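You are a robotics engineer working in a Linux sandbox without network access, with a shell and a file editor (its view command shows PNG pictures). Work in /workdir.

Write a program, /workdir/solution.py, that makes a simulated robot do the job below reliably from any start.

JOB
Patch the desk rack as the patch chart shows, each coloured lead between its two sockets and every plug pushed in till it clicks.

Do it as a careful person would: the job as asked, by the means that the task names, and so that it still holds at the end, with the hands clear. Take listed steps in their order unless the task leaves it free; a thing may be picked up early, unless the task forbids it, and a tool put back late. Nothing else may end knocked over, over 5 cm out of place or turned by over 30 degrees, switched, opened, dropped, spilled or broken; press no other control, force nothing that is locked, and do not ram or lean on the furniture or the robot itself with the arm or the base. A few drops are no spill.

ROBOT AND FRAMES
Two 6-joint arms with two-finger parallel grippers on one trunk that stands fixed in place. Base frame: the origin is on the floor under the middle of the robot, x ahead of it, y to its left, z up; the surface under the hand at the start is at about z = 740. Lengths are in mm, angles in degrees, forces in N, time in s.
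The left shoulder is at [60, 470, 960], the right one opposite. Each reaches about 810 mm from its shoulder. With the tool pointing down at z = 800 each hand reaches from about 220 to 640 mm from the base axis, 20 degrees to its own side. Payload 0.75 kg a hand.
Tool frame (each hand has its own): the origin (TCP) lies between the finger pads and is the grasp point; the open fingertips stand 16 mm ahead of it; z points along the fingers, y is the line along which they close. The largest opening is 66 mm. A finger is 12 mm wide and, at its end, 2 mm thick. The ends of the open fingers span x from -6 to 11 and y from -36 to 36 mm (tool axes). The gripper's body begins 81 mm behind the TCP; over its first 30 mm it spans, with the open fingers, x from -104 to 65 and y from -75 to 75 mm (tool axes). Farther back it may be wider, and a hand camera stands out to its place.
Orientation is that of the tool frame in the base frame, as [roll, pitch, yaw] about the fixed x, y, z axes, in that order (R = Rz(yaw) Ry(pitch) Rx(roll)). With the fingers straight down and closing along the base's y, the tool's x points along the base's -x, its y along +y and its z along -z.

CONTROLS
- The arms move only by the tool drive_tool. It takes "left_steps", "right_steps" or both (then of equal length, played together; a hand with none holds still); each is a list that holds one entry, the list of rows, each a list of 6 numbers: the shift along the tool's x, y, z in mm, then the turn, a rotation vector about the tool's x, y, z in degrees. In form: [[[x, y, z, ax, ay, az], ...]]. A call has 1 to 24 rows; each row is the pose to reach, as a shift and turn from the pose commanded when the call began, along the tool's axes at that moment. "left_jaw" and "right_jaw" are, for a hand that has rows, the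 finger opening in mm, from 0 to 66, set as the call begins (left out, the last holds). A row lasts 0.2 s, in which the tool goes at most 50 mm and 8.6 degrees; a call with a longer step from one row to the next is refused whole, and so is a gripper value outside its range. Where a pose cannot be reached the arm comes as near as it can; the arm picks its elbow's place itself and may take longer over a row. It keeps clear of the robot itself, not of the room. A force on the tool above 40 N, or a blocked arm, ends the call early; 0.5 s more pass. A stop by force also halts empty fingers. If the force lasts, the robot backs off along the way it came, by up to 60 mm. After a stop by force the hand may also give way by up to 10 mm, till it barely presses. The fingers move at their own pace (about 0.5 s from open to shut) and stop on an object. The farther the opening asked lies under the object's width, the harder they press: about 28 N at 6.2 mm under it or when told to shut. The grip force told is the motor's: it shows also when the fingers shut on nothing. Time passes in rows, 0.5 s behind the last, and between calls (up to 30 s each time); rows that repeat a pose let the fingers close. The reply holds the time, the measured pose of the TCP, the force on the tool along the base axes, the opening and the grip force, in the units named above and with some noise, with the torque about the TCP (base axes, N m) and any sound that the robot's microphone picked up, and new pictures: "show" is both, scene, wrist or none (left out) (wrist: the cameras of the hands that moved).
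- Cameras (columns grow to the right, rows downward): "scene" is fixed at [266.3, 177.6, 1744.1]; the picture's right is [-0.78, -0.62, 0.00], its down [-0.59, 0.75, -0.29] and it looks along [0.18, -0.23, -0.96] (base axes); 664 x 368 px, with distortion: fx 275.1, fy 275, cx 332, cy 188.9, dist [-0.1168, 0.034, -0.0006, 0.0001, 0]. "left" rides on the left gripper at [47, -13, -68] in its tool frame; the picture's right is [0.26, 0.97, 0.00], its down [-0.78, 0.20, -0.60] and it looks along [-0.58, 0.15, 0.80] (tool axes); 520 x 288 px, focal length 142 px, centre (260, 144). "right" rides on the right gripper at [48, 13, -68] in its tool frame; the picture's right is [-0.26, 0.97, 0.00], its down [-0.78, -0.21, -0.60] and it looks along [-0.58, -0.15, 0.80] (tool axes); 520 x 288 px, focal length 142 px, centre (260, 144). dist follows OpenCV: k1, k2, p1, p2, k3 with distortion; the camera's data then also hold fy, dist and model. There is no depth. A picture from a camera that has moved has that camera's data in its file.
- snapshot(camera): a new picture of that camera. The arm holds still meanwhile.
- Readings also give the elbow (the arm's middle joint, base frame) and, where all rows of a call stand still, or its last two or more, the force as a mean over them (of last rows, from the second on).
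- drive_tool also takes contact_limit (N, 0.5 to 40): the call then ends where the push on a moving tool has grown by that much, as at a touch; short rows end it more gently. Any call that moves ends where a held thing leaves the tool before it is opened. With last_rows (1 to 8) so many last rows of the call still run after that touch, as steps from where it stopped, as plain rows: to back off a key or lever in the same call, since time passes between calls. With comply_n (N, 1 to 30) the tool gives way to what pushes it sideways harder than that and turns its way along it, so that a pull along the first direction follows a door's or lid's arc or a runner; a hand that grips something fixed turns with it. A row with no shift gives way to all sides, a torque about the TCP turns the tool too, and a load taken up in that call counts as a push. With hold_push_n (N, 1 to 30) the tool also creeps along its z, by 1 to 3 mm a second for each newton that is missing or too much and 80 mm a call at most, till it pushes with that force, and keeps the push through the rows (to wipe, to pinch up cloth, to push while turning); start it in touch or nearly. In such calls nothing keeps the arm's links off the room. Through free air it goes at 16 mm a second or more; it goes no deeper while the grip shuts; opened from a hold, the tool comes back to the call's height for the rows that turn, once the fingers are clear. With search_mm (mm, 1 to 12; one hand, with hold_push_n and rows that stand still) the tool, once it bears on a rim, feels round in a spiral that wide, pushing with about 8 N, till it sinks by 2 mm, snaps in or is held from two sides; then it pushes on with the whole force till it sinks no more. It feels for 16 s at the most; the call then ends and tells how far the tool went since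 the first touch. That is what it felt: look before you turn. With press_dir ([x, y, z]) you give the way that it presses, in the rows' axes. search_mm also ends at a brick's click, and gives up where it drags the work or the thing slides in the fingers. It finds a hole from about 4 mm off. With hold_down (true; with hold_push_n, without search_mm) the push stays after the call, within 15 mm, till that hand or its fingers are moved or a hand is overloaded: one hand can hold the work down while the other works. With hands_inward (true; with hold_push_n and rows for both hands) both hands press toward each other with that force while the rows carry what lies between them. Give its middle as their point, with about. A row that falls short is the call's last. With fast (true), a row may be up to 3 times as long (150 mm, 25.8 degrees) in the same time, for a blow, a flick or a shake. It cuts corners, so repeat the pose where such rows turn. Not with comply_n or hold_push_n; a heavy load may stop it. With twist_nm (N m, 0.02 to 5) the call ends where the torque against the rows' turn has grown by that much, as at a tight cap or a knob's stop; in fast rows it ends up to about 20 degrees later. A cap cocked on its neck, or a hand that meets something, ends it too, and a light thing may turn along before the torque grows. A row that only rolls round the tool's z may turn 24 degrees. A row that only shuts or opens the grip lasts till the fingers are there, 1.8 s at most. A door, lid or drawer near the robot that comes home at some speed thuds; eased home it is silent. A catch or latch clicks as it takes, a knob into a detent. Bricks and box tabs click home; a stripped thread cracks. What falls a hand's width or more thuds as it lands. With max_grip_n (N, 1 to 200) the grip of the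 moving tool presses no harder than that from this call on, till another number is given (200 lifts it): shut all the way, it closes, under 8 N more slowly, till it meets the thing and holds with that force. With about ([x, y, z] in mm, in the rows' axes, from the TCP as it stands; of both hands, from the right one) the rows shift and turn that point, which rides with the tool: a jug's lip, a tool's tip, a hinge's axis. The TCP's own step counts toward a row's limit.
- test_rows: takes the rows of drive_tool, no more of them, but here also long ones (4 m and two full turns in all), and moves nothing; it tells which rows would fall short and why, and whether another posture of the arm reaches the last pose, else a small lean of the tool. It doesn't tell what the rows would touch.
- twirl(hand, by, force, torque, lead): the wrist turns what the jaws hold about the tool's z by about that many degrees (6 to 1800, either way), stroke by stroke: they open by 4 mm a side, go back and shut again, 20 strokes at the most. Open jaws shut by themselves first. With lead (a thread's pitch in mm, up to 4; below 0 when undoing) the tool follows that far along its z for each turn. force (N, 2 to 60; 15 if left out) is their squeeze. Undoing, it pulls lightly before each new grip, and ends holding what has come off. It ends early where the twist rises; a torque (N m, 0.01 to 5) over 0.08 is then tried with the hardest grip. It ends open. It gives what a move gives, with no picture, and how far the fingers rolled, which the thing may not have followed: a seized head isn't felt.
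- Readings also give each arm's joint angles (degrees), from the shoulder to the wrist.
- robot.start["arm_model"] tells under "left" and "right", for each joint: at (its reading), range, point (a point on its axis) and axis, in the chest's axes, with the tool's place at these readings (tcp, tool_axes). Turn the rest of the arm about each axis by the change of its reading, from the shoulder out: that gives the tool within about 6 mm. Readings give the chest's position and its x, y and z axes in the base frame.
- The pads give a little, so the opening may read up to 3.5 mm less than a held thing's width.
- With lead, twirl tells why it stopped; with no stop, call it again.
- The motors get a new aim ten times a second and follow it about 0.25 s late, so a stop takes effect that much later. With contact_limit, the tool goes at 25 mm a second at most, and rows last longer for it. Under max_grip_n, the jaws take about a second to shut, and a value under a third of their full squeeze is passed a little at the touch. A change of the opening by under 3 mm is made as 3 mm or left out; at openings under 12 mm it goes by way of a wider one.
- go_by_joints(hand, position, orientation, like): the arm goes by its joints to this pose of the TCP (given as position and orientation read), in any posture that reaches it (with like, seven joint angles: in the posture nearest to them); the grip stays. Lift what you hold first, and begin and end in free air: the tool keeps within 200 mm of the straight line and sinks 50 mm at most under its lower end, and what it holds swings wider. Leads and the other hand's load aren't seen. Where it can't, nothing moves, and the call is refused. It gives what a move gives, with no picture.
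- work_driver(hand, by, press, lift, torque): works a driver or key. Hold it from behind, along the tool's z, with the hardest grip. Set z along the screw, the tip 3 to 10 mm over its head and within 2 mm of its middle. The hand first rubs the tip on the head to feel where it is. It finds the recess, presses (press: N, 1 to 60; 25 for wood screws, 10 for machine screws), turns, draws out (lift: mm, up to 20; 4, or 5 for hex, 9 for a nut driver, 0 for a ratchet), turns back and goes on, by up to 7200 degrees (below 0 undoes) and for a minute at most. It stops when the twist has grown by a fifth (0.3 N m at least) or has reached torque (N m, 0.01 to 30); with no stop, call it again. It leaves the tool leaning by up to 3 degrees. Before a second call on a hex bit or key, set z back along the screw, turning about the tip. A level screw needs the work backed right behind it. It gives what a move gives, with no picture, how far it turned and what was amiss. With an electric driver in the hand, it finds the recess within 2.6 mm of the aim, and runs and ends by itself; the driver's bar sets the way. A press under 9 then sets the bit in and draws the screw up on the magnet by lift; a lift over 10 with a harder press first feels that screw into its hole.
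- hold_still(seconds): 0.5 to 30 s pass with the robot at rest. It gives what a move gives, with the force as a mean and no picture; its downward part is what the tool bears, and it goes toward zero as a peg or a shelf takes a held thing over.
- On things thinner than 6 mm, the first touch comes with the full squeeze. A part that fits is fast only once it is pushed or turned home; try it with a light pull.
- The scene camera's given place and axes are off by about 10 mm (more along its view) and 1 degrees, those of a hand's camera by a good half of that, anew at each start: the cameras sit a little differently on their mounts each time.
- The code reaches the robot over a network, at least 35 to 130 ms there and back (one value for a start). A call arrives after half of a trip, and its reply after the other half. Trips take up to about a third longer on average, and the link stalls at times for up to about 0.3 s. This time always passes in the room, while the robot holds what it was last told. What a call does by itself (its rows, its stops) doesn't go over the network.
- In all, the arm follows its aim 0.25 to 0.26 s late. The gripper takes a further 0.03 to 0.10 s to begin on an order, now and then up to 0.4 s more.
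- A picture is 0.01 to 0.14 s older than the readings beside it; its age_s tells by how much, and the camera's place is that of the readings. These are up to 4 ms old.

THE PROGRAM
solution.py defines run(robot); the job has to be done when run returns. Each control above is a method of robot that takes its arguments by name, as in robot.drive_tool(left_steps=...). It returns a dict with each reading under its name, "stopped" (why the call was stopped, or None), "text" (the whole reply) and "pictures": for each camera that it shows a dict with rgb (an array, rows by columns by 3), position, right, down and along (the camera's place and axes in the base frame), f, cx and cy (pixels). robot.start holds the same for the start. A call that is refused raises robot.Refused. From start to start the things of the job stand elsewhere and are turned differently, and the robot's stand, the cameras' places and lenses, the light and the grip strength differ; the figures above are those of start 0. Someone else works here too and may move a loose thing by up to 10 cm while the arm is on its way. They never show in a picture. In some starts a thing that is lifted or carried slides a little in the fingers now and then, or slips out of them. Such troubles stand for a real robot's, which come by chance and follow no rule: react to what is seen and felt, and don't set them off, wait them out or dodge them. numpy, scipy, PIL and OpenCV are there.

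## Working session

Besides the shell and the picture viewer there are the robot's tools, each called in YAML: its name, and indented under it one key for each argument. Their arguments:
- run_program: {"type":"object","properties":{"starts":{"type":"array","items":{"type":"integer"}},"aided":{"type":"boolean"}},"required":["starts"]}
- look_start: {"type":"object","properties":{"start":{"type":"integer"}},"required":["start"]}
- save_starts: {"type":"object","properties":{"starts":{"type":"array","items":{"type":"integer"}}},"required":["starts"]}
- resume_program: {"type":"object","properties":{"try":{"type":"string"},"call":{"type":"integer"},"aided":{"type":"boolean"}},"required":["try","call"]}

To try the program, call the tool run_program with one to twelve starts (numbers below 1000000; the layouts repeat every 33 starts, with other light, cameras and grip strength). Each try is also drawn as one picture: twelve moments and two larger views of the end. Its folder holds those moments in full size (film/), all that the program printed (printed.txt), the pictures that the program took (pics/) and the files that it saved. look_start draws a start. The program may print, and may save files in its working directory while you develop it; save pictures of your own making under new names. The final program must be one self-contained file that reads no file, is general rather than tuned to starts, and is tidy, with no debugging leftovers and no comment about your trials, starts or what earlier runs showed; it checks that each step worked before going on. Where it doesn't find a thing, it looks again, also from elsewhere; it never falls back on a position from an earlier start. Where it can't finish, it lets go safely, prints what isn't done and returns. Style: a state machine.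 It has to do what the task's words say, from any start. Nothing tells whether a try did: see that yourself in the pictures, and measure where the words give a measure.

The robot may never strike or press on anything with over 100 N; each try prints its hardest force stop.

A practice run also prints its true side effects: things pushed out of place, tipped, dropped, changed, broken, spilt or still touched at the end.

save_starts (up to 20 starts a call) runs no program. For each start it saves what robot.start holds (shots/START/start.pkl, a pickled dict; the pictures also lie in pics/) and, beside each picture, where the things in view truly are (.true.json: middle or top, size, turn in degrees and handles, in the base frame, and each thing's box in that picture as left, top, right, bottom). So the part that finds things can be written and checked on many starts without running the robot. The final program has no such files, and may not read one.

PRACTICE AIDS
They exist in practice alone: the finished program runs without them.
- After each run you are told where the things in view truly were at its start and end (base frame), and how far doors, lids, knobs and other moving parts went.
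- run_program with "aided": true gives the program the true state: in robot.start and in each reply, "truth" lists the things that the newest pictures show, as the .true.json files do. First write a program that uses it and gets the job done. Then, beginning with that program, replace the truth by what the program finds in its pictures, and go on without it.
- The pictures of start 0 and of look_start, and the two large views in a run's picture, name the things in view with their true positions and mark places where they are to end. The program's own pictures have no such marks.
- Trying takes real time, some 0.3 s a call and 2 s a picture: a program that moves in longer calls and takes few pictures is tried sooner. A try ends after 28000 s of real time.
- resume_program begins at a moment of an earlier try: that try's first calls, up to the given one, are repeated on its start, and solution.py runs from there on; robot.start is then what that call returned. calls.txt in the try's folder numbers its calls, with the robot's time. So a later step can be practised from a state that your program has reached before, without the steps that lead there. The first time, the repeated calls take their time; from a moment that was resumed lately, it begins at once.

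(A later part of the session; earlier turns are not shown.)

```bash
cd /workdir && cat src/c_rack.py src/d_fingers.py
```

```text
# ---------------------------------------------------------------- the rack
# Desk frame: origin on the desk under the middle of the rack's face, x into the rack, y to the left.

RACK_TOP, RACK_DEPTH = 69.6, 58.9
SEAMS = np.array([391.2, 278.7, 142.15, -142.15, -278.7, -391.2])
MODULES = (("red", 335.3, 10), ("white", 210.3, 13), ("blue", 0.0, 31), ("green", -210.3, 13), ("cream", -335.3, 10))
SOCKETS = np.array([(-3.15, y, 33.85) for y in (360.2, 310.4, 244.45, 176.15, 100, 50, 0,
                                                -50, -100, -176.15, -244.45, -310.4, -360.2)])

# Kinds of marks. Two probes lie across a mark, inside and outside it (mm); its inside may be known to be dark;
# it is used from a least scale on (pixels per mm), with a worth in the search and a weight in the fit.
OUTLINE, SILL, SEAM, VENT, VENT_END, SCREW, LAMP, RIM, NUT = range(9)
INSIDE, OUTSIDE, DARK, LEAST, WORTH, WEIGHT = np.array([
    (-1.5, 1.5, 0, 0.1, 1.0, 0.75),
    (-1.5, 1.5, 1, 0.1, 1.0, 0.6),
    (-2.5, 2.5, 0, 0.2, 2.0, 0.5),
    (0.0, 3.0, 1, 0.55, 0.0, 1.0),
    (-1.5, 1.5, 1, 0.5, 0.0, 0.65),
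    (0.0, 3.5, 1, 0.4, 2.0, 0.9),
    (0.0, 3.5, 0, 0.4, 1.0, 0.0),
    (-1.8, 1.7, 1, 0.45, 6.0, 0.9),
    (-2.3, 2.7, 0, 0.2, 3.0, 0.0)]).T


def rack_marks():
    """Points on the rack's marks: place, direction along and across the edge, kind, and the mark they belong to."""
    rows = []

    def add(points, along, across, kind):
        mark = rows[-1][-1] + 1 if rows else 0
        rows.extend([*point, *a, *b, kind, mark] for point, a, b in zip(*np.broadcast_arrays(points, along, across)))

    def add_ring(centre, radius, count, kind):
        outward = np.array([rot(360 / count * k * X) @ Y for k in range(count)])
        add(centre + radius * outward, np.cross(X, outward), outward, kind)

    for (_, centre, slots), left, right in zip(MODULES, SEAMS, SEAMS[1:]):
        for ys in np.linspace(left - 8, right + 8, slots // 4 * 5).reshape(-1, 5):
            add([(-0.65, y, RACK_TOP) for y in ys], Y, X, OUTLINE)
            add([(RACK_DEPTH, y, RACK_TOP) for y in ys], Y, X, OUTLINE)
            add([(0, y, 6) for y in ys], Y, X + Z, OUTLINE)
            add([(-2.1, y, 0) for y in ys], Y, -X - Z, SILL)
        vents = centre + (np.arange(slots) - (slots - 1) / 2) * 8.01
        add([(x, y, RACK_TOP) for y in vents for x in (18, 30, 42)], X, Y, VENT)
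        add([(11.9, y, RACK_TOP) for y in vents], Y, -X, VENT_END)
        add([(47.9, y, RACK_TOP) for y in vents], Y, X, VENT_END)
        for y in (left - 6.9, right + 6.9):
            for z in (11.4, 63.9):
                add_ring((-0.5, y, z), 0, 4, SCREW)
        for y in (-12, -4, 4, 12):
            add_ring((-0.7, centre + y, 13.8), 0, 4, LAMP)
    for y in SEAMS[1:-1]:
        for half in (0, 30):
            add([(x + half, y, RACK_TOP) for x in np.linspace(5, 25, 4)], X, Y, SEAM)
            add([(0, y, z + half) for z in np.linspace(13, 33, 4)], Z, Y, SEAM)
    for socket in SOCKETS:
        add_ring(socket, 3.43, 12, RIM)
        add_ring(socket * [0.5, 1, 1], 7.5, 8, NUT)
    rows = np.array(rows)
    return rows[:, :3], rows[:, 3:6], rows[:, 6:9], rows[:, 9].astype(int), rows[:, 10].astype(int)


RACK_MARKS = rack_marks()


def search_rack(picture, desk_z):
    """Where in the base frame the rack's colours show best in a picture of the whole desk."""
    rows = []
    for (paint, _, _), left, right in zip(MODULES, SEAMS, SEAMS[1:]):
        for y in np.arange(right + 6, left - 5, 16):
            rows += [(x, y, RACK_TOP, PAINT[paint]) for x in (5, 55)]
            rows += [(-15, y, 0, PAINT["wood"]), (RACK_DEPTH + 10, y, RACK_TOP, PAINT["wood"])]
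    rows = np.array(rows)
    origins = np.array([(x, y, desk_z) for x in np.arange(380, 720, 6.0) for y in np.arange(-280, 280, 6.0)])
    uv = picture.project(picture.pose, origins[:, None] + rows[:, :3])
    return origins[np.argmax((picture.paint_at(rows[:, 3].astype(int), uv) * picture.free(uv, 0)).sum(1))]


def mark_pixels(picture, camera):
    """For each point of the marks: its pixel, its normal, its scale across the edge, and whether it can be made out."""
    points, along, across, kind, _ = RACK_MARKS
    uv = picture.project(camera, points)
    tangent = picture.project(camera, points + along) - uv
    sideways = picture.project(camera, points + across) - uv
    normal = np.where((kind == VENT_END)[:, None], unit(sideways), unit(tangent)[:, ::-1] * [1, -1])
    scale = (normal * sideways).sum(1)
    clear = (np.abs(scale) > LEAST[kind]) & ((kind != VENT_END) | (np.linalg.norm(tangent, axis=1) > 0.8))
    clear &= (points[:, 0] < 1) | (camera.p[2] > RACK_TOP + 10)
    return uv, normal * np.sign(scale)[:, None], np.abs(scale), clear


def lock_on_rack(picture, prior, cover, reach=22):
    """The step from a prior camera pose at which most marks show where they should, their worth and its share."""
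    points, _, _, kind, mark = RACK_MARKS
    uv, normal, scale, clear = mark_pixels(picture, prior)
    index = np.flatnonzero(clear & (WORTH[kind] > 0) & (np.abs(uv - picture.centre) < picture.size / 2 + 10).all(1))
    index = index[np.bincount(mark[index], minlength=mark[-1] + 1)[mark[index]] > 1]
    if len(index) < 20:
        return np.zeros(6), 0.0, 0.0
    image = np.log(cv2.GaussianBlur(picture.rgb, (0, 0), 0.7) + 15.0)
    image[picture.blocked > 0] = np.nan
    border = reach + 30
    image = np.pad(image, ((border, border), (border, border), (0, 0)), constant_values=np.nan)
    windows = np.lib.stride_tricks.sliding_window_view(image, (2 * reach + 1,) * 2, axis=(0, 1))

    def probe(offset):
        pixels = np.sign(offset[kind]) * np.clip(np.abs(offset[kind]) * scale, 2.4 * np.abs(offset / (OUTSIDE - INSIDE))[kind], 12)
        col, row = np.rint(uv + pixels[:, None] * normal + 30)[index].astype(int).T
        return windows[row, col]

    change = np.nan_to_num(probe(OUTSIDE) - probe(INSIDE))
    _, first, count = np.unique(mark[index], return_index=True, return_counts=True)
    kinds = kind[index[first]]
    change = np.add.reduceat(change, first) / np.bincount(mark)[mark[index[first]], None, None, None] ** 0.5
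    change /= count[:, None, None, None] ** 0.5
    table = np.where(DARK[kinds, None, None] > 0, change.mean(1), np.sqrt((change ** 2).mean(1)))
    table = np.tanh(table / 0.5)
    table = ((table - table.mean((1, 2), keepdims=True)) * WORTH[kinds, None, None]).astype(np.float32)

    middles = np.add.reduceat(points[index], first) / count[:, None]
    at = picture.project(prior, middles)
    slope = np.stack([(picture.project(prior.moved(0.01 * e), middles) - at) * 100 for e in np.eye(6)], 0)
    pull, flat = np.linalg.inv(cover), slope.reshape(6, -1)

    def score(steps, tables):
        cell = np.clip(np.rint(steps @ flat).astype(np.int32) + reach + 1, 0, 2 * reach + 2)
        return tables[np.arange(len(tables)), cell[..., 1::2], cell[..., 0::2]].sum(-1)

    rng = np.random.default_rng(0)
    steps = rng.normal(size=(8000, 1, 6)) @ np.linalg.cholesky(2 * cover).T
    for slack, keep in ((2, 60), (2, 40), (1, 30), (1, 20), (1, 12), (0, 8), (0, 4), (0, 1)):
        tables = np.array([cv2.dilate(t, np.ones((2 * slack + 1,) * 2)) for t in table])
        tables = np.pad(tables, ((0, 0), (1, 1), (1, 1)))
        values = score(steps, tables) - 0.15 * ((steps @ pull) * steps).sum(-1)
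        order = np.argsort(-values.max(1))[:keep]
        best = steps[order, values.argmax(1)[order]]
        root = np.linalg.cholesky(np.linalg.inv(2 * pull + flat @ flat.T / len(middles) / (0.5 + 0.5 * slack) ** 2))
        steps = best[:, None] + (rng.normal(size=(keep, 60, 6)) * np.linspace(0, 1.2, 60)[:, None]) @ root.T
    seen = WORTH[kinds] @ picture.free(picture.project(prior.moved(best[0]), middles), 0)
    value = float(score(best[0], tables))
    return best[0], value, value / (seen + 1)


def measure_rack(picture, camera, reach):
    """Edge points of the rack found near where the camera pose expects them, with their standard errors."""
    kind, mark = RACK_MARKS[3:]
    uv, normal, _, clear = mark_pixels(picture, camera)
    index = np.flatnonzero(clear & (WEIGHT[kind] > 0) & picture.free(uv, reach + 2))
    if len(index) < 10:
        return index[:0], uv[:0], normal[:0], uv[:0, 0]
    uv, normal, kind = uv[index], normal[index], kind[index]
    offset, strength = find_edges(picture, uv, normal, reach, INSIDE[kind] == 0, mark[index],
                                  np.where(np.isin(kind, (VENT_END, SCREW, RIM)), 0.3, 1.0),
                                  np.outer(DARK[kind], np.ones(3)))
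    good = strength > 5
    return index[good], (uv + offset[:, None] * normal)[good], normal[good], (edge_spread(strength) / WEIGHT[kind])[good]


def track_rack(picture, prior, cover):
    """The camera's pose that best fits both the rack and the prior, its covariance, and how much agrees."""
    step, value, share = lock_on_rack(picture, prior, 2 * cover + np.diag([1.5, 1.5, 1.5, 0.4, 0.4, 0.4]) ** 2)
    after = cover
    for reach in (2, 1.5, 1.5):
        index, found, normal, error = measure_rack(picture, prior.moved(step), reach)
        if len(index) < 15:
            return prior, cover, 0.0, 0.0
        points = RACK_MARKS[0][index]
        step, after, _ = robust_fit(
            lambda s: ((picture.project(prior.moved(s), points) - found) * normal).sum(1) / (2 * error),
            step, 0.75, cover)
    return prior.moved(step), after, value, share


# ---------------------------------------------------------------- the fingers, as the hand's camera sees them

def finger_edges(width):
    """Points on the outline of the two fingertips in the tool frame, with the outline's direction there."""
    points, along, group = [], [], []
    for side in (-1, 1):
        y = side * width / 2
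        for k, (corner, way, stops) in enumerate((
                ((8.5, y, 16), (-1, 0, 0), np.linspace(2, 8, 8)),
                ((-1.2, y, 16), (-0.349, side * 0.093, -1), np.linspace(3, 36, 16)),
                ((8.5, y + side * 1.86, 16), (0.214, side * 0.406, -1), np.linspace(2, 20, 16)))):
            points += [np.array(corner) + t * np.array(way) for t in stops]
            along += [unit(np.array(way, float))] * len(stops)
            group += [3 * (side > 0) + k] * len(stops)
    return np.array(points), np.array(along), np.array(group)


def finger_outline(picture, mount, width):
    """Pixels of the fingertips' outline, the normals that point off the fingers, and the edge each is on."""
    points, along, group = finger_edges(width)
    uv = picture.project(mount, points)
    normal = unit(picture.project(mount, points + along) - uv)[:, ::-1] * [1, -1]
    return uv, normal * np.array([1, 1, -1, -1, -1, 1])[group, None], group


def swarm_pixels(picture, camera, steps, points):
    """Pixels of the points for each of a batch of small moves of the camera."""
    turns = Rotation.from_rotvec(np.radians(steps[:, 3:])).as_matrix() @ camera.R
    return picture.pixel((points - (camera.p + steps[:, :3])[:, None]) @ turns)


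def fit_mount(picture, mount, width):
    """The camera's true pose in the tool frame from a picture of the open fingers, and the share that fits."""
    points = finger_edges(width)[0]
    light = np.log(cv2.GaussianBlur(picture.rgb, (0, 0), 1.0).max(-1) + 10.0)
    light = np.clip(light, np.log(70.0), np.log(130.0))
    spread = np.array([6, 6, 6, 0.6, 0.6, 0.6])
    normal = finger_outline(picture, mount, width)[1]

    def score(steps):
        uv = swarm_pixels(picture, mount, steps, points)
        return sum(sample(light, uv + k * normal) - sample(light, uv - k * normal) for k in (1.5, 4)).mean(1)

    step = best_of_swarm(score, spread, 12)[0]
    for reach in (3, 2, 1.5):
        uv, normal, group = finger_outline(picture, mount.moved(step), width)
        offset, strength = find_edges(picture, uv, normal, reach, group < 0, group, 0.5)
        found, error = uv + offset[:, None] * normal, edge_spread(strength)
        step, _, residual = robust_fit(
            lambda s: ((picture.project(mount.moved(s), points) - found) * normal).sum(1) / error, step, 1.5, spread)
    return mount.moved(step), float(np.mean(np.abs(residual * error) < 0.7))
```

```bash
cd /workdir && cat src/e_plug.py src/g_kinematics.py src/h_errors.py
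```

```text
# ---------------------------------------------------------------- plugs
# A plug's frame: origin at its tip, x the way it points. Its parts are given by their distance behind the tip.

PLUG = dict(ring1=8.2, ring2=12.93, front=25.26, band0=52.16, band1=62.1, end=82.0, pin=3.17, r0=6.2, r1=6.52, r2=6.18, rf=5.8)
PLUG_HEIGHT = 6.8
FLANK, PIN, RING, SHOULDER, BAND = range(5)
BODY, BY_BAND, ON_BAND, BESIDE, NOSE = range(5)


def plug_edges(m=PLUG):
    """Edge points of a plug: distance behind the tip, radius, angle from the side facing the camera, kind, group."""
    rows = []

    def add(behind, radius, angle, kind):
        group = rows[-1][-1] + 1 if rows else 0
        rows.extend([*row, kind, group] for row in zip(*np.broadcast_arrays(behind, radius, angle)))

    for angle in (-90, 90):
        for behind in (np.linspace(28, 38, 7), np.linspace(40, 50, 6), np.linspace(65, 73, 5)):
            add(behind, np.interp(behind, [28, 57, 73], [m["r0"], m["r1"], m["r2"]]), angle, FLANK)
    for name in ("ring1", "ring2"):
        add(m[name], m["pin"], np.linspace(-40, 40, 5), RING)
    add(m["front"], m["rf"], np.linspace(-50, 50, 9), SHOULDER)
    for name in ("band0", "band1"):
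        add(m[name], m["r1"], np.linspace(-55, 55, 11), BAND)
    rows = np.array(rows)
    return rows[:, 0], rows[:, 1], np.radians(rows[:, 2]), rows[:, 3].astype(int), rows[:, 4].astype(int)


PLUG_EDGES = plug_edges()


def plug_points(tip, axis, eye, behind, radius, angle):
    """Points on the surface of plugs (tips and axes may be batches), as seen from an eye."""
    tip, axis = tip[..., None, :], axis[..., None, :]
    toward = eye - tip
    toward = toward - axis * (toward * axis).sum(-1, keepdims=True)
    distance = np.linalg.norm(toward, axis=-1)
    toward = unit(toward)
    limit = np.arccos(np.minimum(radius / distance, 0.9))
    angle = np.clip(angle, -limit, limit)[..., None]
    across = np.cross(axis, toward)
    return tip - behind[:, None] * axis + radius[:, None] * (np.cos(angle) * toward + np.sin(angle) * across)


def plug_pixels(picture, camera, plug, behind, radius, angle):
    return picture.project(camera, plug_points(plug.p, plug.R[:, 0], camera.p, behind, radius, angle))


def telling_colour(colour):
    """The direction in colour that tells a plug from the desk, lit or in shadow."""
    if colour == "white":
        return np.array([0.1, 0.5, 0.85])
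    paint = np.array(PAINTS[colour][0], float)
    return paint - unit(WOOD) * (paint @ unit(WOOD))


def measure_plug_edges(picture, camera, plug, colour, reach, edges=None):
    """Edge points of a plug found near where its pose expects them."""
    behind, radius, angle, kind, group = edges or PLUG_EDGES
    uv = plug_pixels(picture, camera, plug, behind, radius, angle)
    side = np.isin(kind, (FLANK, PIN))
    tangent = plug_pixels(picture, camera, plug, behind + side, radius, angle + 0.05 * ~side) - uv
    normal = unit(tangent)[:, ::-1] * [1, -1]
    scale = np.linalg.norm(plug_pixels(picture, camera, plug, behind + 1, radius, angle) - uv, axis=1)
    use = picture.free(uv, reach + 2) & (scale > np.array([0.3, 0.9, 0.9, 0.3, 0.35])[kind])
    use &= (kind != SHOULDER) | (plug.inv()(camera.p)[0] < -15)
    index = np.flatnonzero(use)
    if len(index) < 8:
        return index[:0], uv[:0], normal[:0], scale[:0]
    uv, normal, kind = uv[index], normal[index], kind[index]
    inner = plug_pixels(picture, camera, plug, behind + ~side, radius, angle * ~side)[index] - uv
    inward = np.sign((inner * normal).sum(1))
    known = np.outer(inward * np.isin(kind, (FLANK, SHOULDER)), telling_colour(colour))
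    offset, strength = find_edges(picture, uv, normal, reach, kind == RING, group[index], 0.6, known)
    good = strength > 5
    spread = edge_spread(strength) * np.array([1.3, 2.5, 1.0, 1.3, 0.8])[kind]
    return index[good], (uv + offset[:, None] * normal)[good], normal[good], spread[good]


def plug_moved(plug, step):
    """The plug moved in its own axes about the middle of its barrel."""
    middle = Pose([-45.0, 0, 0])
    return plug @ middle.moved(step) @ middle.inv()


def fit_plug_edges(picture, camera, prior, colour, spread, start=None):
    """Refine a plug's pose on its edges. Returns it, the covariance of its step and the edges that agree."""
    step = np.zeros(6) if start is None else start
    cover, agreeing = np.diag(np.square(spread)), 0
    for reach in (3, 2, 1.5):
        index, found, normal, error = measure_plug_edges(picture, camera, plug_moved(prior, step), colour, reach)
        if len(index) < 12:
            return plug_moved(prior, step), cover, 0
        parts = [part[index] for part in PLUG_EDGES[:3]]
        step, cover, residual = robust_fit(
            lambda s: ((plug_pixels(picture, camera, plug_moved(prior, s), *parts) - found) * normal).sum(1) / error,
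            step, 1.5, spread)
        agreeing = int((np.abs(residual * error) < 0.7).sum())
    return plug_moved(prior, step), cover, agreeing


def plug_patches():
    """Points on and round a plug: distance behind the tip, radius, angle, weight of its paint there, and part."""
    rows = []
    for behind in (27, 31, 36, 41, 46, 50, 65, 69, 73, 78):
        part = BY_BAND if 45 < behind < 70 else BODY
        rows += [(behind, 6.3 - 1.5 * (behind > 75), angle, 1.0, part) for angle in (-45, 0, 45)]
        rows += [(behind, radius, angle, -0.45, BESIDE) for radius in (8.5, 11.5) for angle in (-90, 90)]
    rows += [(behind, 6.7, angle, -0.4, ON_BAND) for behind in (55.5, 57.5, 59.5) for angle in (-35, 0, 35)]
    rows += [(behind, 6.0, angle, -0.5, BESIDE) for behind in (10, 16, 22, 86) for angle in (-90, 90)]
    rows += [(behind, 2.0, angle, -0.3, NOSE) for behind in (6, 11, 16, 21) for angle in (-90, 90)]
    rows += [(behind, 2.0, 0, 0.7, BODY) for behind in (85, 89, 93)]
    rows = np.array(rows)
    return rows[:, 0], rows[:, 1], np.radians(rows[:, 2]), rows[:, 3], rows[:, 4]


PLUG_PATCHES = plug_patches()


def plug_likeness(picture, camera, colour, tips, axes):
    """How much the picture shows a plug of this colour at each of a batch of poses; 1 is a perfect match."""
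    behind, radius, angle, weight, part = PLUG_PATCHES
    uv = picture.project(camera, plug_points(tips, axes, camera.p, behind, radius, angle))
    seen = picture.free(uv, 0)
    paint = sample(picture.paints[PAINT[colour]], uv)
    light = sample(picture.rgb, uv) @ unit(np.array(PAINTS[colour][0], np.float32))

    def mean(values, which):
        return (values * seen)[:, part == which].sum(1) / np.maximum(seen[:, part == which].sum(1), 1)

    full = np.maximum(weight, 0)
    shape = (paint * weight * seen).sum(1) / np.maximum(seen @ full, 0.6 * full.sum())
    band = np.clip(1 - mean(light, ON_BAND) / (mean(light, BY_BAND) + 1), 0, 1)
    band = np.where(seen[:, part == ON_BAND].sum(1) > 2, 0.25 + 0.75 * np.tanh(band / 0.4), 0.75)
    return shape * band * (1 - (0.25 if colour == "white" else 0.5) * mean(paint, NOSE))


def match_plug(picture, camera, prior, colour, spread):
    """The step from a prior pose at which the picture looks most like a plug, and the likeness there."""
    def score(steps):
        axes = Rotation.from_rotvec(np.radians(steps[:, 3:])).apply(X)
        tips = prior(steps[:, :3] + 45 * (axes - X))
        return plug_likeness(picture, camera, colour, tips, axes @ prior.R.T) - 0.003 * ((steps / spread) ** 2).sum(1)

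    return best_of_swarm(score, spread, 7, 150)


def find_plugs(picture, camera, colour, least=0.25):
    """The plugs of one colour that lie on the desk in a picture: likeness and pose, the best first."""
    grid = np.stack(np.meshgrid(np.arange(-380, -8, 2.5), np.arange(-620, 620, 2.5), [PLUG_HEIGHT]), -1)[:, :, 0]
    uv = picture.project(camera, grid)
    paint = sample(picture.paints[PAINT[colour]], uv) * picture.free(uv, 0)
    body = cv2.blur(paint.astype(np.float32), (4, 4)) - cv2.blur(paint.astype(np.float32), (17, 17))
    peaks = np.flatnonzero((body > 0.25) & (body > cv2.dilate(body, np.ones((3, 3))) - 0.12))
    spots = grid.reshape(-1, 3)[peaks[np.argsort(-body.ravel()[peaks])[:250]]]
    if not len(spots):
        return []
    yaws = np.arange(0, 360, 10.0)
    spot, yaw, behind = (a.ravel() for a in np.meshgrid(np.arange(len(spots)), np.arange(len(yaws)), [34, 42, 70]))
    axes = np.array([heading(a) for a in yaws])[yaw]
    tips = spots[spot] + behind[:, None] * axes
    values = np.concatenate([plug_likeness(picture, camera, colour, tips[k:k + 4000], axes[k:k + 4000])
                             for k in range(0, len(tips), 4000)])
    found, bands = [], tips - 52 * axes
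    while len(found) < 4 and values.max() > 0.7 * least:
        best = values.argmax()
        prior = Pose(tips[best], rot(yaws[yaw[best]] * Z))
        step, value = match_plug(picture, camera, prior, colour, np.array([3, 2, 0.5, 0.1, 0.5, 5]))
        found.append((value, plug_moved(prior, step)))
        local = found[-1][1].inv()(bands) + 52 * X
        values[(np.abs(local[:, 0]) < 32) & (np.abs(local[:, 1]) < 10)] = 0
    return sorted((entry for entry in found if entry[0] > least), key=lambda entry: -entry[0])

# ---------------------------------------------------------------- the arms' kinematics

JOINTS = [0, 1, 3, 4, 5, 6]
FLANGE = np.array([[0.0, 0, 1], [0, 1, 0], [-1, 0, 0]])


def tool_axes(yaw=0.0, lean=30.0, roll=0.0):
    """Fingers down and leaning forward along the heading, the camera on top, rolled about the heading."""
    return rot(yaw * Z) @ rot(roll * X) @ rot(-lean * Y) @ np.diag([1.0, -1, -1])


class Kinematics:
    """A shoulder that turns and nods, an elbow and a three-axis wrist; the right arm mirrors the left."""

    def __init__(self, start, hand):
        model = start["arm_model"][hand]
        chest = Pose(start["chest position"], np.array(start["chest axes"]).T)
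        shoulder, elbow, wrist, tcp = chest([model["point"][1], model["point"][3], model["point"][5], model["tcp"]])
        self.side = 1.0 if hand == "left" else -1.0
        self.mirror = np.diag([1.0, self.side, 1.0])
        self.shoulder = shoulder
        self.upper, self.fore, self.palm = np.linalg.norm([elbow - shoulder, wrist - elbow, tcp - wrist], axis=1)
        self.crook = np.degrees(np.arccos((elbow - shoulder)[2] / self.upper)) - model["at"][1]
        self.low, self.high = np.array(model["range"])[JOINTS].T

    def chain(self, q):
        """The tool's pose, and each joint's axis and a point on it."""
        turn = rot(-q[0] * Z)
        elbow = self.upper * turn @ rot((q[1] + self.crook) * Y) @ Z
        fore = turn @ rot((q[1] + q[2] - 90) * Y)
        wrist = elbow + self.fore * fore[:, 0]
        twist = fore @ rot(-q[3] * X)
        palm = twist @ rot(q[4] * Y)
        tool = self.mirror @ palm @ rot(-q[5] * X) @ FLANGE @ self.mirror
        axes = self.side * np.array([-Z, turn[:, 1], turn[:, 1], -fore[:, 0], twist[:, 1], -palm[:, 0]]) @ self.mirror
        points = np.array([0 * Z, 0 * Z, elbow, wrist, wrist, wrist]) @ self.mirror + self.shoulder
        return Pose(points[-1] + self.palm * tool[:, 2], tool), axes, points

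    def pose(self, q):
        return self.chain(q)[0]

    def jacobian(self, q, point=None):
        """Shift (mm) of a point on the tool and turn (degrees) for each degree of each joint."""
        pose, axes, points = self.chain(q)
        lever = (pose.p if point is None else point) - points
        return np.vstack([np.radians(np.cross(axes, lever)).T, axes.T])

    def solve(self, pose, bent=1):
        """Joint angles for a pose with the wrist bent to the given side, or None if it is out of reach."""
        wrist = self.mirror @ (pose.p - self.palm * pose.R[:, 2] - self.shoulder)
        span = np.linalg.norm(wrist)
        if span >= self.upper + self.fore:
            return None
        at_shoulder = np.degrees(np.arccos((self.upper ** 2 + span ** 2 - self.fore ** 2) / (2 * self.upper * span)))
        bend = np.degrees(np.arccos((span ** 2 - self.upper ** 2 - self.fore ** 2) / (2 * self.upper * self.fore)))
        q = np.array([np.degrees(np.arctan2(-wrist[1], wrist[0])),
                      np.degrees(np.arccos(wrist[2] / span)) - at_shoulder - self.crook, bend + self.crook, 0, 0, 0])
        fore = rot(-q[0] * Z) @ rot((q[1] + q[2] - 90) * Y)
        rest = fore.T @ self.mirror @ pose.R @ self.mirror @ FLANGE.T
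        q[3] = -np.degrees(np.arctan2(bent * rest[1, 0], -bent * rest[2, 0]))
        q[4] = bent * np.degrees(np.arccos(np.clip(rest[0, 0], -1, 1)))
        last = (rot(-q[3] * X) @ rot(q[4] * Y)).T @ rest
        q[5] = -np.degrees(np.arctan2(last[2, 1], last[1, 1]))
        return q

    def follow(self, pose, q):
        """Joint angles near q for a pose; close to the straight wrist, it gives up a little orientation."""
        start, q = np.array(q, float), np.array(q, float)
        weight = np.array([1, 1, 1, 2, 2, 2.0])
        for _ in range(12):
            jacobian = self.jacobian(q) * weight[:, None]
            error = pose.minus(self.pose(q)) * weight
            step = np.linalg.solve(jacobian.T @ jacobian + 2e-3 * np.eye(6), jacobian.T @ error + 2e-3 * (start - q))
            q = np.clip(q + step * min(1.0, 20.0 / (np.abs(step).max() + 1e-9)), self.low + 3, self.high - 3)
            if np.abs(step).max() < 0.005:
                break
        return q

    def place(self, point, q):
        """Joint angles that bring the TCP to a point with the wrist's angles as in q."""
        q = np.array(q, float)
        for _ in range(12):
            jacobian = self.jacobian(q)[:3, :3]
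            step = np.linalg.solve(jacobian.T @ jacobian + 0.05 * np.eye(3), jacobian.T @ (point - self.pose(q).p))
            q[:3] += step * min(1.0, 15.0 / (np.abs(step).max() + 1e-9))
            q[2] = max(q[2], self.crook + 8)
            if np.abs(step).max() < 0.005:
                break
        return q



class Errors:
    """What lies between an arm's readings and where its tool is in the desk frame: a Kalman filter.

    Its state holds the shoulder's misplacement, each joint's offset, sag and passing error, and the
    hand's misplacement on the wrist."""

    BASE, OFFSET, SAG, PASSING, HAND = slice(0, 6), slice(6, 12), slice(12, 18), slice(18, 24), slice(24, 30)
    PASSING_SPREAD = np.array([0.06, 0.06, 0.1, 0.25, 0.15, 0.15])

    def __init__(self, kinematics, origin, spread):
        self.kinematics = kinematics
        self.origin = np.array(origin, float)
        self.state = np.zeros(30)
        self.cover = np.diag(np.r_[[spread] * 3, 0.2, 0.2, 0.2, 1, 1, 1, 3, 3, 3, 0.01, 0.3, 0.3, 0.3, 0.3, 0.3,
                                   self.PASSING_SPREAD, 1, 1, 1, 0.5, 0.5, 0.5] ** 2)
        self.last = None

    def joints(self, q, state):
        pose, axes, points = self.kinematics.chain(q)
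        mass = pose([10, 0, -110])
        lever = np.cross(axes, mass - points)[:, 2] / np.array([1, 400, 300, 100, 100, 100])
        return q + state[self.OFFSET] + state[self.SAG] * lever + state[self.PASSING]

    def tool(self, q, state=None):
        """The tool's true pose in the desk frame at these readings."""
        state = self.state if state is None else state
        shoulder = Pose(self.kinematics.shoulder)
        base = shoulder.moved(state[self.BASE]).shifted(-self.origin) @ shoulder.inv()
        return base @ self.kinematics.pose(self.joints(q, state)) @ Pose(0 * Z).moved(state[self.HAND])

    def arrive(self, q):
        """Let the passing errors fade with the way the joints have come."""
        if self.last is not None:
            keep = np.ones(30)
            keep[self.PASSING] = 0.95 * np.exp(-np.linalg.norm(q - self.last) / 60.0)
            self.state *= keep
            self.cover *= np.outer(keep, keep)
            self.cover[self.PASSING, self.PASSING] += np.diag((1 - keep[self.PASSING] ** 2) * self.PASSING_SPREAD ** 2)
        self.last = np.array(q)

    def expect(self, q, mount):
        """The camera's pose, its covariance, and its slope with respect to the state."""
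        camera = self.tool(q) @ mount
        slope = np.stack([(self.tool(q, self.state + 0.01 * e) @ mount).minus(camera) * 100 for e in np.eye(30)], 1)
        return camera, slope @ self.cover @ slope.T + np.diag([0.25, 0.25, 0.25, 0.08, 0.08, 0.08]) ** 2, slope

    def learn(self, expected, seen, after):
        """Take in the camera's pose and covariance as they are after looking at the rack."""
        camera, before, slope = expected
        gain = self.cover @ slope.T @ np.linalg.inv(before)
        self.state = self.state + gain @ seen.minus(camera)
        self.cover = self.cover - gain @ (before - after) @ gain.T
```

```bash
cd /workdir && cat src/i_arm.py devlog.py exp5.py dev.py rp.py
```

```text
# ---------------------------------------------------------------- one arm

FRICTION = np.array([0.25, 0.95, 0.5, 0.4, 0.4, 0.4])


class Interrupted(Exception):
    """A move ended before its last row."""


class Arm:
    """Moves in the desk frame. The joints stick, so each command leads its aim by a learnt amount."""

    def __init__(self, robot, hand):
        self.robot, self.hand = robot, hand
        self.kinematics = Kinematics(robot.start, hand)
        self.side = self.kinematics.side
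        self.take(robot.start)
        droop = self.q[[1, 2, 4]].sum() - 180.0
        self.command = self.q - np.array([self.q[0] - self.q[5], 0.7 * droop, 0.15 * droop, self.q[3], 0.15 * droop, 0])
        self.lead = np.array([-FRICTION, FRICTION]) - [0, 0.5, 0.1, 0, 0.1, 0]
        self.mount = self.errors = self.picture = None
        self.rack_score = 0.0

    def take(self, reply):
        self.reply = reply
        self.reading = Pose(reply[self.hand + "_position"], Rotation.from_euler(
            "xyz", reply[self.hand + "_orientation"], degrees=True).as_matrix())
        self.q = self.kinematics.follow(self.reading, np.array(reply[self.hand + "_joint angles"])[JOINTS])
        self.width = reply[self.hand + "_gripper_width"]
        self.force = np.array(reply[self.hand + "_ft_force"])

    @property
    def tool(self):
        return self.errors.tool(self.q)

    @property
    def camera(self):
        return self.tool @ self.mount

    def joints_for(self, pose, near=None, bent=None):
        """Readings at which the tool truly is at a pose: close to given ones, or with the wrist bent to a side."""
        q = near if bent is None else self.kinematics.solve(pose.shifted(self.errors.origin), bent)
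        for _ in range(3):
            if q is not None:
                read = self.kinematics.pose(q) @ self.errors.tool(q).inv() @ pose
                q = self.kinematics.follow(read, q) if bent is None else self.kinematics.solve(read, bent)
        return q

    def play(self, commands, jaw=None, show=False):
        """Send joint commands as rows, split where a step is too long for one."""
        path = [self.command]
        for q in commands:
            step = self.kinematics.pose(q).minus(self.kinematics.pose(path[-1]))
            parts = int(max(np.linalg.norm(step[:3]) / 44, np.linalg.norm(step[3:]) / 7.6)) + 1
            path += list(np.linspace(path[-1], q, parts + 1)[1:])
        for first in range(1, len(path), 24):
            part = path[first:first + 24]
            origin = self.kinematics.pose(self.command).inv()
            rows = [(origin @ self.kinematics.pose(q)).minus(Pose(0 * Z)).tolist() for q in part]
            arguments = {self.hand + "_steps": [rows]}
            if jaw is not None:
                arguments[self.hand + "_jaw"] = float(jaw)
            if show and first + 24 >= len(path):
                arguments["show"] = "wrist"
            self.take(self.robot.drive_tool(**arguments))
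            self.command = part[-1]
            LOG(self, "play", command=self.command)
            if self.reply["stopped"] or "out of reach" in self.reply["text"]:
                self.command = self.q.copy()
                self.lead = np.array([-FRICTION, FRICTION])
                raise Interrupted(self.reply["stopped"] or "out of reach")

    def glide(self, path, jaw=None, show=False, learn=True):
        """Go along a joint path with the friction made up for, and end with the motors slack."""
        start, at, way, commands = self.q, self.q, np.zeros(6), []
        for q in path:
            moving = np.abs(q - at) > 0.025
            way, at = np.where(moving, np.sign(q - at), way), np.where(moving, q, at)
            commands.append(q + self.lead.mean(0) + way * np.diff(self.lead, axis=0)[0] / 2)
        self.play(commands + [commands[-1]] * 2 + [path[-1] + self.lead.mean(0)], jaw, show)
        if learn:
            short = np.clip(path[-1] - self.q, -0.4, 0.4)
            stuck = (np.abs(self.q - start) < 0.03) & (np.abs(path[-1] - start) > 0.04)
            short = 0.7 * short + 0.04 * way * stuck
            self.lead += np.array([np.where(way < 0, short, 0.3 * short), np.where(way > 0, short, 0.3 * short)]) * (way != 0)
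            half = np.clip(np.diff(self.lead, axis=0)[0] / 2, 0.3 * FRICTION, 2.0 * FRICTION)
            self.lead = self.lead.mean(0) + np.array([-half, half])
        LOG(self, "glide", target=path[-1], way=way, lead=self.lead.copy())

    def route(self, start, end, pace=35.0):
        """A joint path on which the TCP goes straight while the wrist's joints turn evenly."""
        a, b = self.kinematics.pose(start).p, self.kinematics.pose(end).p
        count = int(max(np.linalg.norm(b - a) / pace, np.abs(end - start).max() / 7)) + 1
        return [self.kinematics.place(a + (b - a) * t, start + (end - start) * t)
                for t in np.arange(1, count + 1) / count]

    def line(self, start, pose, pace=10.0):
        """A joint path on which the tool goes straight to a pose."""
        origin = self.errors.tool(start)
        step = pose.minus(origin)
        count = int(max(np.linalg.norm(step[:3]), 3 * np.linalg.norm(step[3:])) / pace) + 1
        path = [start]
        for t in np.arange(1, count + 1) / count:
            path.append(self.joints_for(origin.moved(t * step), path[-1]))
        return path[1:]

    def settle(self, pose, point, within, tries=4):
        """Nudge the joints until a point of the tool is where the pose has it. Returns how far off it is."""
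        for _ in range(tries):
            if np.linalg.norm(self.tool(point) - pose(point)) < within:
                break
            self.glide([self.joints_for(pose, self.q)])
        return np.linalg.norm(self.tool(point) - pose(point))

    def calibrate_mount(self):
        """Find where the camera truly sits from the open fingers in the latest picture."""
        picture = Picture(self.reply["pictures"][self.hand])
        self.mount, share = fit_mount(picture, self.reading.inv() @ picture.pose, self.width)
        return share > 0.75

    def look(self):
        """Take a picture, and learn from the rack in it where the hand truly is."""
        if self.hand not in self.reply.get("pictures", {}):
            self.play([self.command], show=True)
        self.picture = Picture(self.reply["pictures"][self.hand])
        self.picture.block_fingers(self.mount)
        self.errors.arrive(self.q)
        expected = self.errors.expect(self.q, self.mount)
        seen, after, self.rack_score, self.rack_share = track_rack(self.picture, *expected[:2])
        if self.rack_score > 12 and self.rack_share > 0.2:
            self.errors.learn(expected, seen, after)
        LOG(self, "look", camera=self.camera, prior=expected[0], cover=expected[1], score=self.rack_score)
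        self.reply = dict(self.reply, pictures={})
        return self.picture


import pickle
LOGS=[]
np.set_printoptions(suppress=True,precision=2,linewidth=200)
def plain(x):
    if isinstance(x,Pose): return (x.p,x.R)
    if isinstance(x,dict): return {a:plain(b) for a,b in x.items()}
    return x
def LOG(arm,kind,**k):
    rep={a:b for a,b in arm.reply.items() if a!='pictures' or kind=='look'}
    LOGS.append(plain(dict(kind=kind,h=arm.hand,q=arm.q.copy(),rep=rep,mount=arm.mount,tool=arm.tool if arm.errors else None,**k)))
def SAVE(): pickle.dump(LOGS,open('log.pkl','wb'))


def grip_pose(lean, roll, behind=39.5, low=0.5):
    """The tool's pose in the frame of a plug that lies on the desk."""
    axes = tool_axes(0, lean, roll)
    lowest = (np.array([[-1.2, y, 16] for y in (-7, 7)]) @ axes.T)[:, 2].min()
    reach = (low - PLUG_HEIGHT - lowest) / np.cos(np.radians(roll))
    contact = np.array([3.0, 0, (reach + 3.0 * np.sin(np.radians(lean))) / np.cos(np.radians(lean))])
    return Pose(-behind * X - axes @ contact, axes)

def refit(arm, prior, colour, spread, tag):
    spread=np.array(spread,float)
    step,val=match_plug(arm.picture,arm.camera,prior,colour,spread)
    p,cov,n=fit_plug_edges(arm.picture,arm.camera,prior,colour,spread,step)
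    LOG(arm,'plug',plug=p,colour=colour,tag=tag)
    it=arm.tool.inv()@p
    print(tag,'rack',round(arm.rack_score),'like',round(val,2),n,'tip',p.p,'ax',np.degrees(p.R[1:,0]),'inhand',it.p,np.degrees([it.R[1,0],np.arctan2(it.R[2,0],it.R[0,0])]),'w',arm.width,'F',arm.force,arm.reply['time'])
    return p


KP=np.array([2.5,6,6,1.5,2.5,.5])
def extra(a): return [l for l in a.reply['text'].split('\n') if not l.startswith(('left','right','chest','time'))]
def report(a,held,tag,sock):
    t=a.tool@held; print('  ',tag,'tip',t.p-SOCKETS[sock],'grip',t([-39.5,0,0])-SOCKETS[sock],'F',a.force,'w',a.width,a.reply['time'],extra(a),a.reply['stopped'])
def builtin(a,held,sock,**k):
    d=(a.kinematics.pose(a.command).R.T@(a.reading.R@a.tool.R.T@X)).tolist(); n=k.pop('n',10)
    a.take(a.robot.drive_tool(**{a.hand+'_steps':[[[0]*6]*n]},press_dir=d,show='wrist',**k)); LOG(a,'builtin',args=k); a.command=a.q+a.lead.mean(0); a.look(); report(a,held,str(k),sock)
    return 'click' in a.reply['text']
def run(robot):
  try:
    A={h:Arm(robot,h) for h in HANDS}
    sc=Picture(robot.start['pictures']['scene']); org=search_rack(sc,740); cam,_,s,sh=track_rack(sc,sc.pose.shifted(-org),np.diag([12,12,12,1,1,1.])**2)
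    org=(sc.pose@cam.inv()).p; org[2]=740; print(org,s,sh)
    for h,a in A.items():
        a.calibrate_mount(); a.errors=Errors(a.kinematics,org,15); a.look()
        a.glide(a.route(a.q,a.kinematics.solve(Pose([330,a.side*400,950],tool_axes(0,20)))),learn=False)
    for h,jobs in (('left',(('yellow',3),('red',2))),('right',(('green',11),('blue',9)))):
      a=A[h];s=a.side
      for p,lean,roll in (((-130,230,160),55,0),((-110,60,150),50,-10),((-130,170,110),42,0)):
        a.glide(a.route(a.q,a.joints_for(Pose(np.array(p)*[1,s,1],tool_axes(0,lean,s*roll)),bent=1)),jaw=50,show=True); a.look(); print('cal',round(a.rack_score),a.rack_share)
      for colour,sock in jobs:
        S=SOCKETS[sock]
        a.glide(a.route(a.q,a.joints_for(Pose([-190,S[1]*.8,150],tool_axes(0,30)),bent=1)),jaw=66,show=True); a.look()
        F=find_plugs(a.picture,a.camera,colour); print(colour,[(round(v,2),p.p) for v,p in F])
        if not F: continue
        plug=min([p for v,p in F[:2]],key=lambda p:abs(p.p[1]-S[1]))
        grip=grip_pose(30,0); flat=lambda p:Pose(p.p,rot(np.degrees(np.arctan2(p.R[1,0],p.R[0,0]))*Z))
        qs=[a.joints_for((flat(plug)@grip).shifted(45*Z),bent=b) for b in (1,-1)]; q=min(qs,key=lambda q:abs(q[3])); print('q',q)
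        a.glide(a.route(a.q,q),jaw=30,show=True); a.look(); plug=refit(a,flat(plug),colour,[5,5,1,.1,.5,4],'hover')
        a.glide(a.line(a.q,(flat(plug)@grip).shifted(14*Z)),show=True); a.look(); plug=refit(a,flat(plug),colour,[2,2,1,.1,.5,2],'low')
        g=flat(plug)@grip
        a.glide(a.line(a.q,g,4),show=True,learn=False); print('off',a.tool.minus(g)); a.look(); plug=refit(a,flat(plug),colour,[1,1,.5,.1,.5,1],'down')
        a.play([a.command]*5,jaw=0,show=True); a.look(); plug=refit(a,plug,colour,[1,2,.5,.1,1,2],'shut'); held=a.tool.inv()@plug
        a.glide(a.line(a.q,a.tool.shifted(40*Z)),show=True); a.look(); plug=refit(a,a.tool@held,colour,[1,.5,.5,.1,2,1],'lifted'); held=a.tool.inv()@plug
        roll=-s*np.clip((200-s*(S[1]+org[1]))/8,0,35)
        def goal(gap): return Pose(S-gap*X,rot(roll*X))@held.inv()
        a.glide(a.route(a.q,a.joints_for(goal(25),bent=1)),show=True); print('q',a.q); a.look(); plug=refit(a,a.tool@held,colour,[1,.5,.5,.1,2,1],'before'); held=a.tool.inv()@plug
        for gap in (10,3):
            a.glide(a.line(a.q,goal(gap),4)); print('err',a.tool(held.p)-goal(gap)(held.p),a.settle(goal(gap),held.p,.6))
            a.look(); plug=refit(a,a.tool@held,colour,[.7,.5,.3,.1,1,1],f'gap{gap}'); held=a.tool.inv()@plug
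        for gap in (-3,-9,-14):
            a.glide(a.line(a.q,goal(gap),2),show=True,learn=False); a.look(); report(a,held,gap,sock)
            if a.tool(held.p)[0]-S[0]+gap<-4: break
        try:
          if colour in('yellow','green'):
            for f in (3,6,9,12,15,18,21,24,27):
                depth=a.tool(held.p)[0]-S[0]; q=a.joints_for(goal(-depth-1),a.q); J=a.kinematics.jacobian(q,a.reading(held([-39.5,0,0])))
                tau=np.degrees(J[0])/1000*f; way=np.sign(a.joints_for(goal(-depth-4),q)-q)
                a.play([q+a.lead.mean(0)+way*np.diff(a.lead,axis=0)[0]/2+tau/KP]*3,show=True); a.look(); report(a,held,f'own {f}',sock)
                if 'click' in a.reply['text']: break
            else: builtin(a,held,sock,hold_push_n=24,search_mm=2)
          elif colour=='red': builtin(a,held,sock,hold_push_n=12) or builtin(a,held,sock,hold_push_n=22,n=20) or builtin(a,held,sock,hold_push_n=24,comply_n=2,n=20)
          else: builtin(a,held,sock,hold_push_n=24,search_mm=2)
        except Interrupted as e: report(a,held,e,sock)
        a.play([a.q+a.lead.mean(0)]*3); report(a,held,'slack',sock)
        a.play([a.command]*4,jaw=30,show=True); a.look(); plug=refit(a,a.tool@held,colour,[3,1,1,.1,2,1],'open')
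        a.glide(a.line(a.q,a.tool.shifted(-45*a.tool.R[:,2])),show=True); a.look(); plug=refit(a,plug,colour,[2,.7,.7,.1,1.5,1],'away')
        a.glide(a.line(a.q,a.tool.shifted([-30,0,50]),30))
      a.glide(a.route(a.q,a.kinematics.solve(Pose([330,a.side*400,950],tool_axes(0,20)))))
  finally: SAVE(); print('\n'*30)
import glob,pickle,time,json,sys
for _f in sorted(glob.glob('/workdir/src/*.py')): exec(compile(open(_f).read(),_f,'exec'))
from mont import mont
np.set_printoptions(suppress=True,precision=2,linewidth=170)
def bgr(pic,s=1):
    return cv2.resize(np.clip(pic.rgb[...,::-1],0,255).astype(np.uint8),None,fx=s,fy=s,interpolation=cv2.INTER_CUBIC)
def dots(im,uv,s,col=(255,0,255),r=1):
    for u in np.asarray(uv).reshape(-1,2):
        if np.abs(u).max()<5000: cv2.circle(im,tuple(np.rint(((u+.5)*s-.5)*16).astype(int)),int(r*16),col,-1,cv2.LINE_AA,4)
def rectify(pic,cam,o,a,b,w,h,img=None):
    i,j=np.meshgrid(np.arange(w),np.arange(h))
    uv=pic.project(cam,np.array(o,float)+i[...,None]*np.array(a,float)+j[...,None]*np.array(b,float))
    return cv2.remap(pic.rgb if img is None else img,uv.astype(np.float32),None,cv2.INTER_CUBIC),pic.free(uv)
def read_pose(rep,h): return Pose(rep[h+'_position'],Rotation.from_euler('xyz',rep[h+'_orientation'],degrees=True).as_matrix())
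COLS=('yellow','red','white','blue','green')
def truth(s):
    T=json.load(open(glob.glob(f'shots/{s}/pics/*scene*.true.json')[0]))['things']
    return [(t['name'].split()[0],Pose(np.array(t['centre'])+41*heading(t['yaw']+90),rot((t['yaw']+90)*Z))) for t in T if t['name'].endswith('plug')]
def yaw_of(p): return np.degrees(np.arctan2(p.R[1,0],p.R[0,0]))
def scatter(x,y,c=None,title='',w=250,h=250):
    im=np.full((h,w,3),255,np.uint8); x=np.array(x);y=np.array(y); x0,x1,y0,y1=x.min(),x.max(),y.min(),y.max()
    f=lambda a,b:(int(10+(a-x0)/(x1-x0+1e-9)*(w-20)),int(h-10-(b-y0)/(y1-y0+1e-9)*(h-45)))
    cv2.line(im,f(0,y0),f(0,y1),(200,200,200));cv2.line(im,f(x0,0),f(x1,0),(200,200,200))
    for k in range(len(x)): cv2.circle(im,f(x[k],y[k]),2,{'r':(0,0,255),'g':(0,160,0),'b':(255,0,0)}[c[k] if c is not None else 'b'],-1)
    cv2.putText(im,title,(2,11),0,.4,0);cv2.putText(im,f'x {x0:.2f}..{x1:.2f} y {y0:.2f}..{y1:.2f}',(2,25),0,.4,0);cv2.rectangle(im,(0,0),(w-1,h-1),0);return im
from dev import *
import dev
def load_pic(f):
    d=json.load(open(f[:-4]+'.json')); d['rgb']=cv2.imread(f)[...,::-1].copy(); return d
class FakeRobot:
    def __init__(s,start): s.start=start
```

View /workdir/start0/pics/000_scene.png

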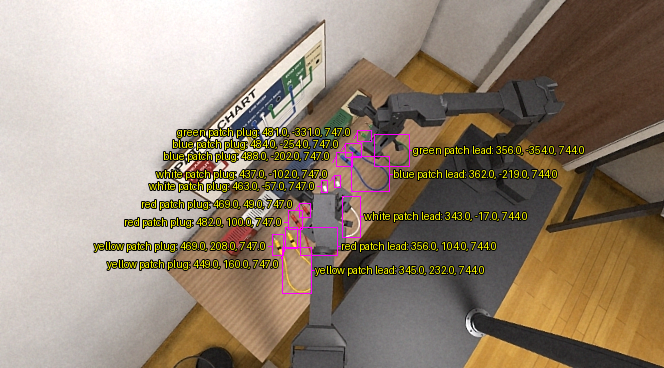

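```bash
cd /workdir && ls runs/009_start10 runs/009_start10/film runs/009_start10/pics | head -40; ls shots/0 shots/0/pics; cat shots/0/pics/*scene*.true.json | head -c 2500; cat mont.py
```

```text
runs/009_start10:
calls.txt
film
film.png
log.pkl
pics
printed.txt
solution.py

runs/009_start10/film:
00_0s.png
01_21s.png
02_41s.png
03_57s.png
04_74s.png
05_105s.png
06_125s.png
07_151s.png
08_181s.png
09_214s.png
10_260s.png
11_299s.png

runs/009_start10/pics:
000_left.json
000_left.png
000_right.json
000_right.png
000_scene.json
000_scene.png
007_left.json
007_left.png
009_left.json
009_left.png
010_left.json
010_left.png
011_left.json
011_left.png
013_left.json
013_left.png
shots/0:
pics
start.pkl

shots/0/pics:
000_left.json
000_left.png
000_left.true.json
000_right.json
000_right.png
000_right.true.json
000_scene.json
000_scene.png
000_scene.true.json
{"time_s": 0.0, "things": [{"name": "red patch lead", "centre": [356.0, 104.0, 744.0], "corners": [[314.0, 154.0, 743.0], [296.0, 80.0, 743.0], [430.0, 59.0, 747.0], [442.0, 110.0, 747.0]], "top_z": 747.0, "box": [300, 227, 337, 255]}, {"name": "red patch plug", "centre": [482.0, 100.0, 747.0], "size": [14.0, 14.0, 82.0], "yaw": -104.0, "tilt": 90, "foot_top_z": [740.0, 754.0], "box": [288, 210, 302, 229]}, {"name": "red patch plug", "centre": [469.0, 49.0, 747.0], "size": [14.0, 14.0, 82.0], "yaw": -104.0, "tilt": 90, "foot_top_z": [740.0, 754.0], "box": [299, 203, 310, 217]}, {"name": "yellow patch lead", "centre": [345.0, 232.0, 744.0], "corners": [[312.0, 287.0, 743.0], [282.0, 217.0, 743.0], [411.0, 176.0, 747.0], [431.0, 224.0, 747.0]], "top_z": 747.0, "box": [282, 247, 311, 293]}, {"name": "yellow patch plug", "centre": [469.0, 208.0, 747.0], "size": [14.0, 14.0, 82.0], "yaw": -113.0, "tilt": 90, "foot_top_z": [740.0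, 754.0], "box": [272, 234, 283, 255]}, {"name": "yellow patch plug", "centre": [449.0, 160.0, 747.0], "size": [14.0, 14.0, 82.0], "yaw": -113.0, "tilt": 90, "foot_top_z": [740.0, 754.0], "box": [285, 227, 297, 248]}, {"name": "blue patch lead", "centre": [362.0, -219.0, 744.0], "corners": [[313.0, -177.0, 743.0], [308.0, -252.0, 743.0], [443.0, -251.0, 747.0], [447.0, -199.0, 747.0]], "top_z": 747.0, "box": [351, 156, 389, 191]}, {"name": "blue patch plug", "centre": [488.0, -202.0, 747.0], "size": [14.0, 14.0, 82.0], "yaw": -94.0, "tilt": 90, "foot_top_z": [740.0, 754.0], "box": [336, 152, 352, 166]}, {"name": "blue patch plug", "centre": [484.0, -254.0, 747.0], "size": [14.0, 14.0, 82.0], "yaw": -94.0, "tilt": 90, "foot_top_z": [740.0, 754.0], "box": [345, 143, 361, 157]}, {"name": "white patch lead", "centre": [343.0, -17.0, 744.0], "corners": [[317.0, 42.0, 743.0], [279.0, -23.0, 743.0], [401.0, -81.0, 747.0], [428.0, -36.0, 747.0]], "top_z": 747.0, "box": [342, 196, 360, 237]}, {"name": "white patch plug", "centre": [463.0, -57.0, 747.0], "size": [14.0, 14.0, 82.0], "yaw": -120.0, "tilt": 90, "foot_top_z": [740.0, 754.0], "box": [321, 180, 327, 192]}, {"name": "white patch plug", "centre": [437.0, -102.0, 747.0], "size": [14.0, 14.0, 82.0], "yaw": -120.0, "tilt": 90, "foot_top_z": [740.0, 754.0], "box": [334, 175, 340, 187]}, {"name": "green patch lead", "centre": [356.0, -354.0, 744.0], "corners": [[440.0, -330.0, 747.0], [305.0, -315.0, 743.0], [303.0, -391.0, 743.0], [438.0, -382.0, 747.0]], "top_z": 747.0, "box": [374, 134, 409import sys,cv2,numpy as np
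def mont(ims,cols,s=1.0,out='tmp/m.png',interp=cv2.INTER_CUBIC):
    ims=[cv2.resize(i,None,fx=s,fy=s,interpolation=interp) for i in ims]
    h=max(i.shape[0] for i in ims);w=max(i.shape[1] for i in ims)
    rows=(len(ims)+cols-1)//cols
    M=np.zeros((rows*h,cols*w,3),np.uint8)
    for k,i in enumerate(ims):
        M[k//cols*h:k//cols*h+i.shape[0],k%cols*w:k%cols*w+i.shape[1]]=i
    cv2.imwrite(out,M)
if __name__=='__main__':
    mont([cv2.imread(f) for f in sys.argv[4:]],int(sys.argv[2]),float(sys.argv[3]),sys.argv[1])
```

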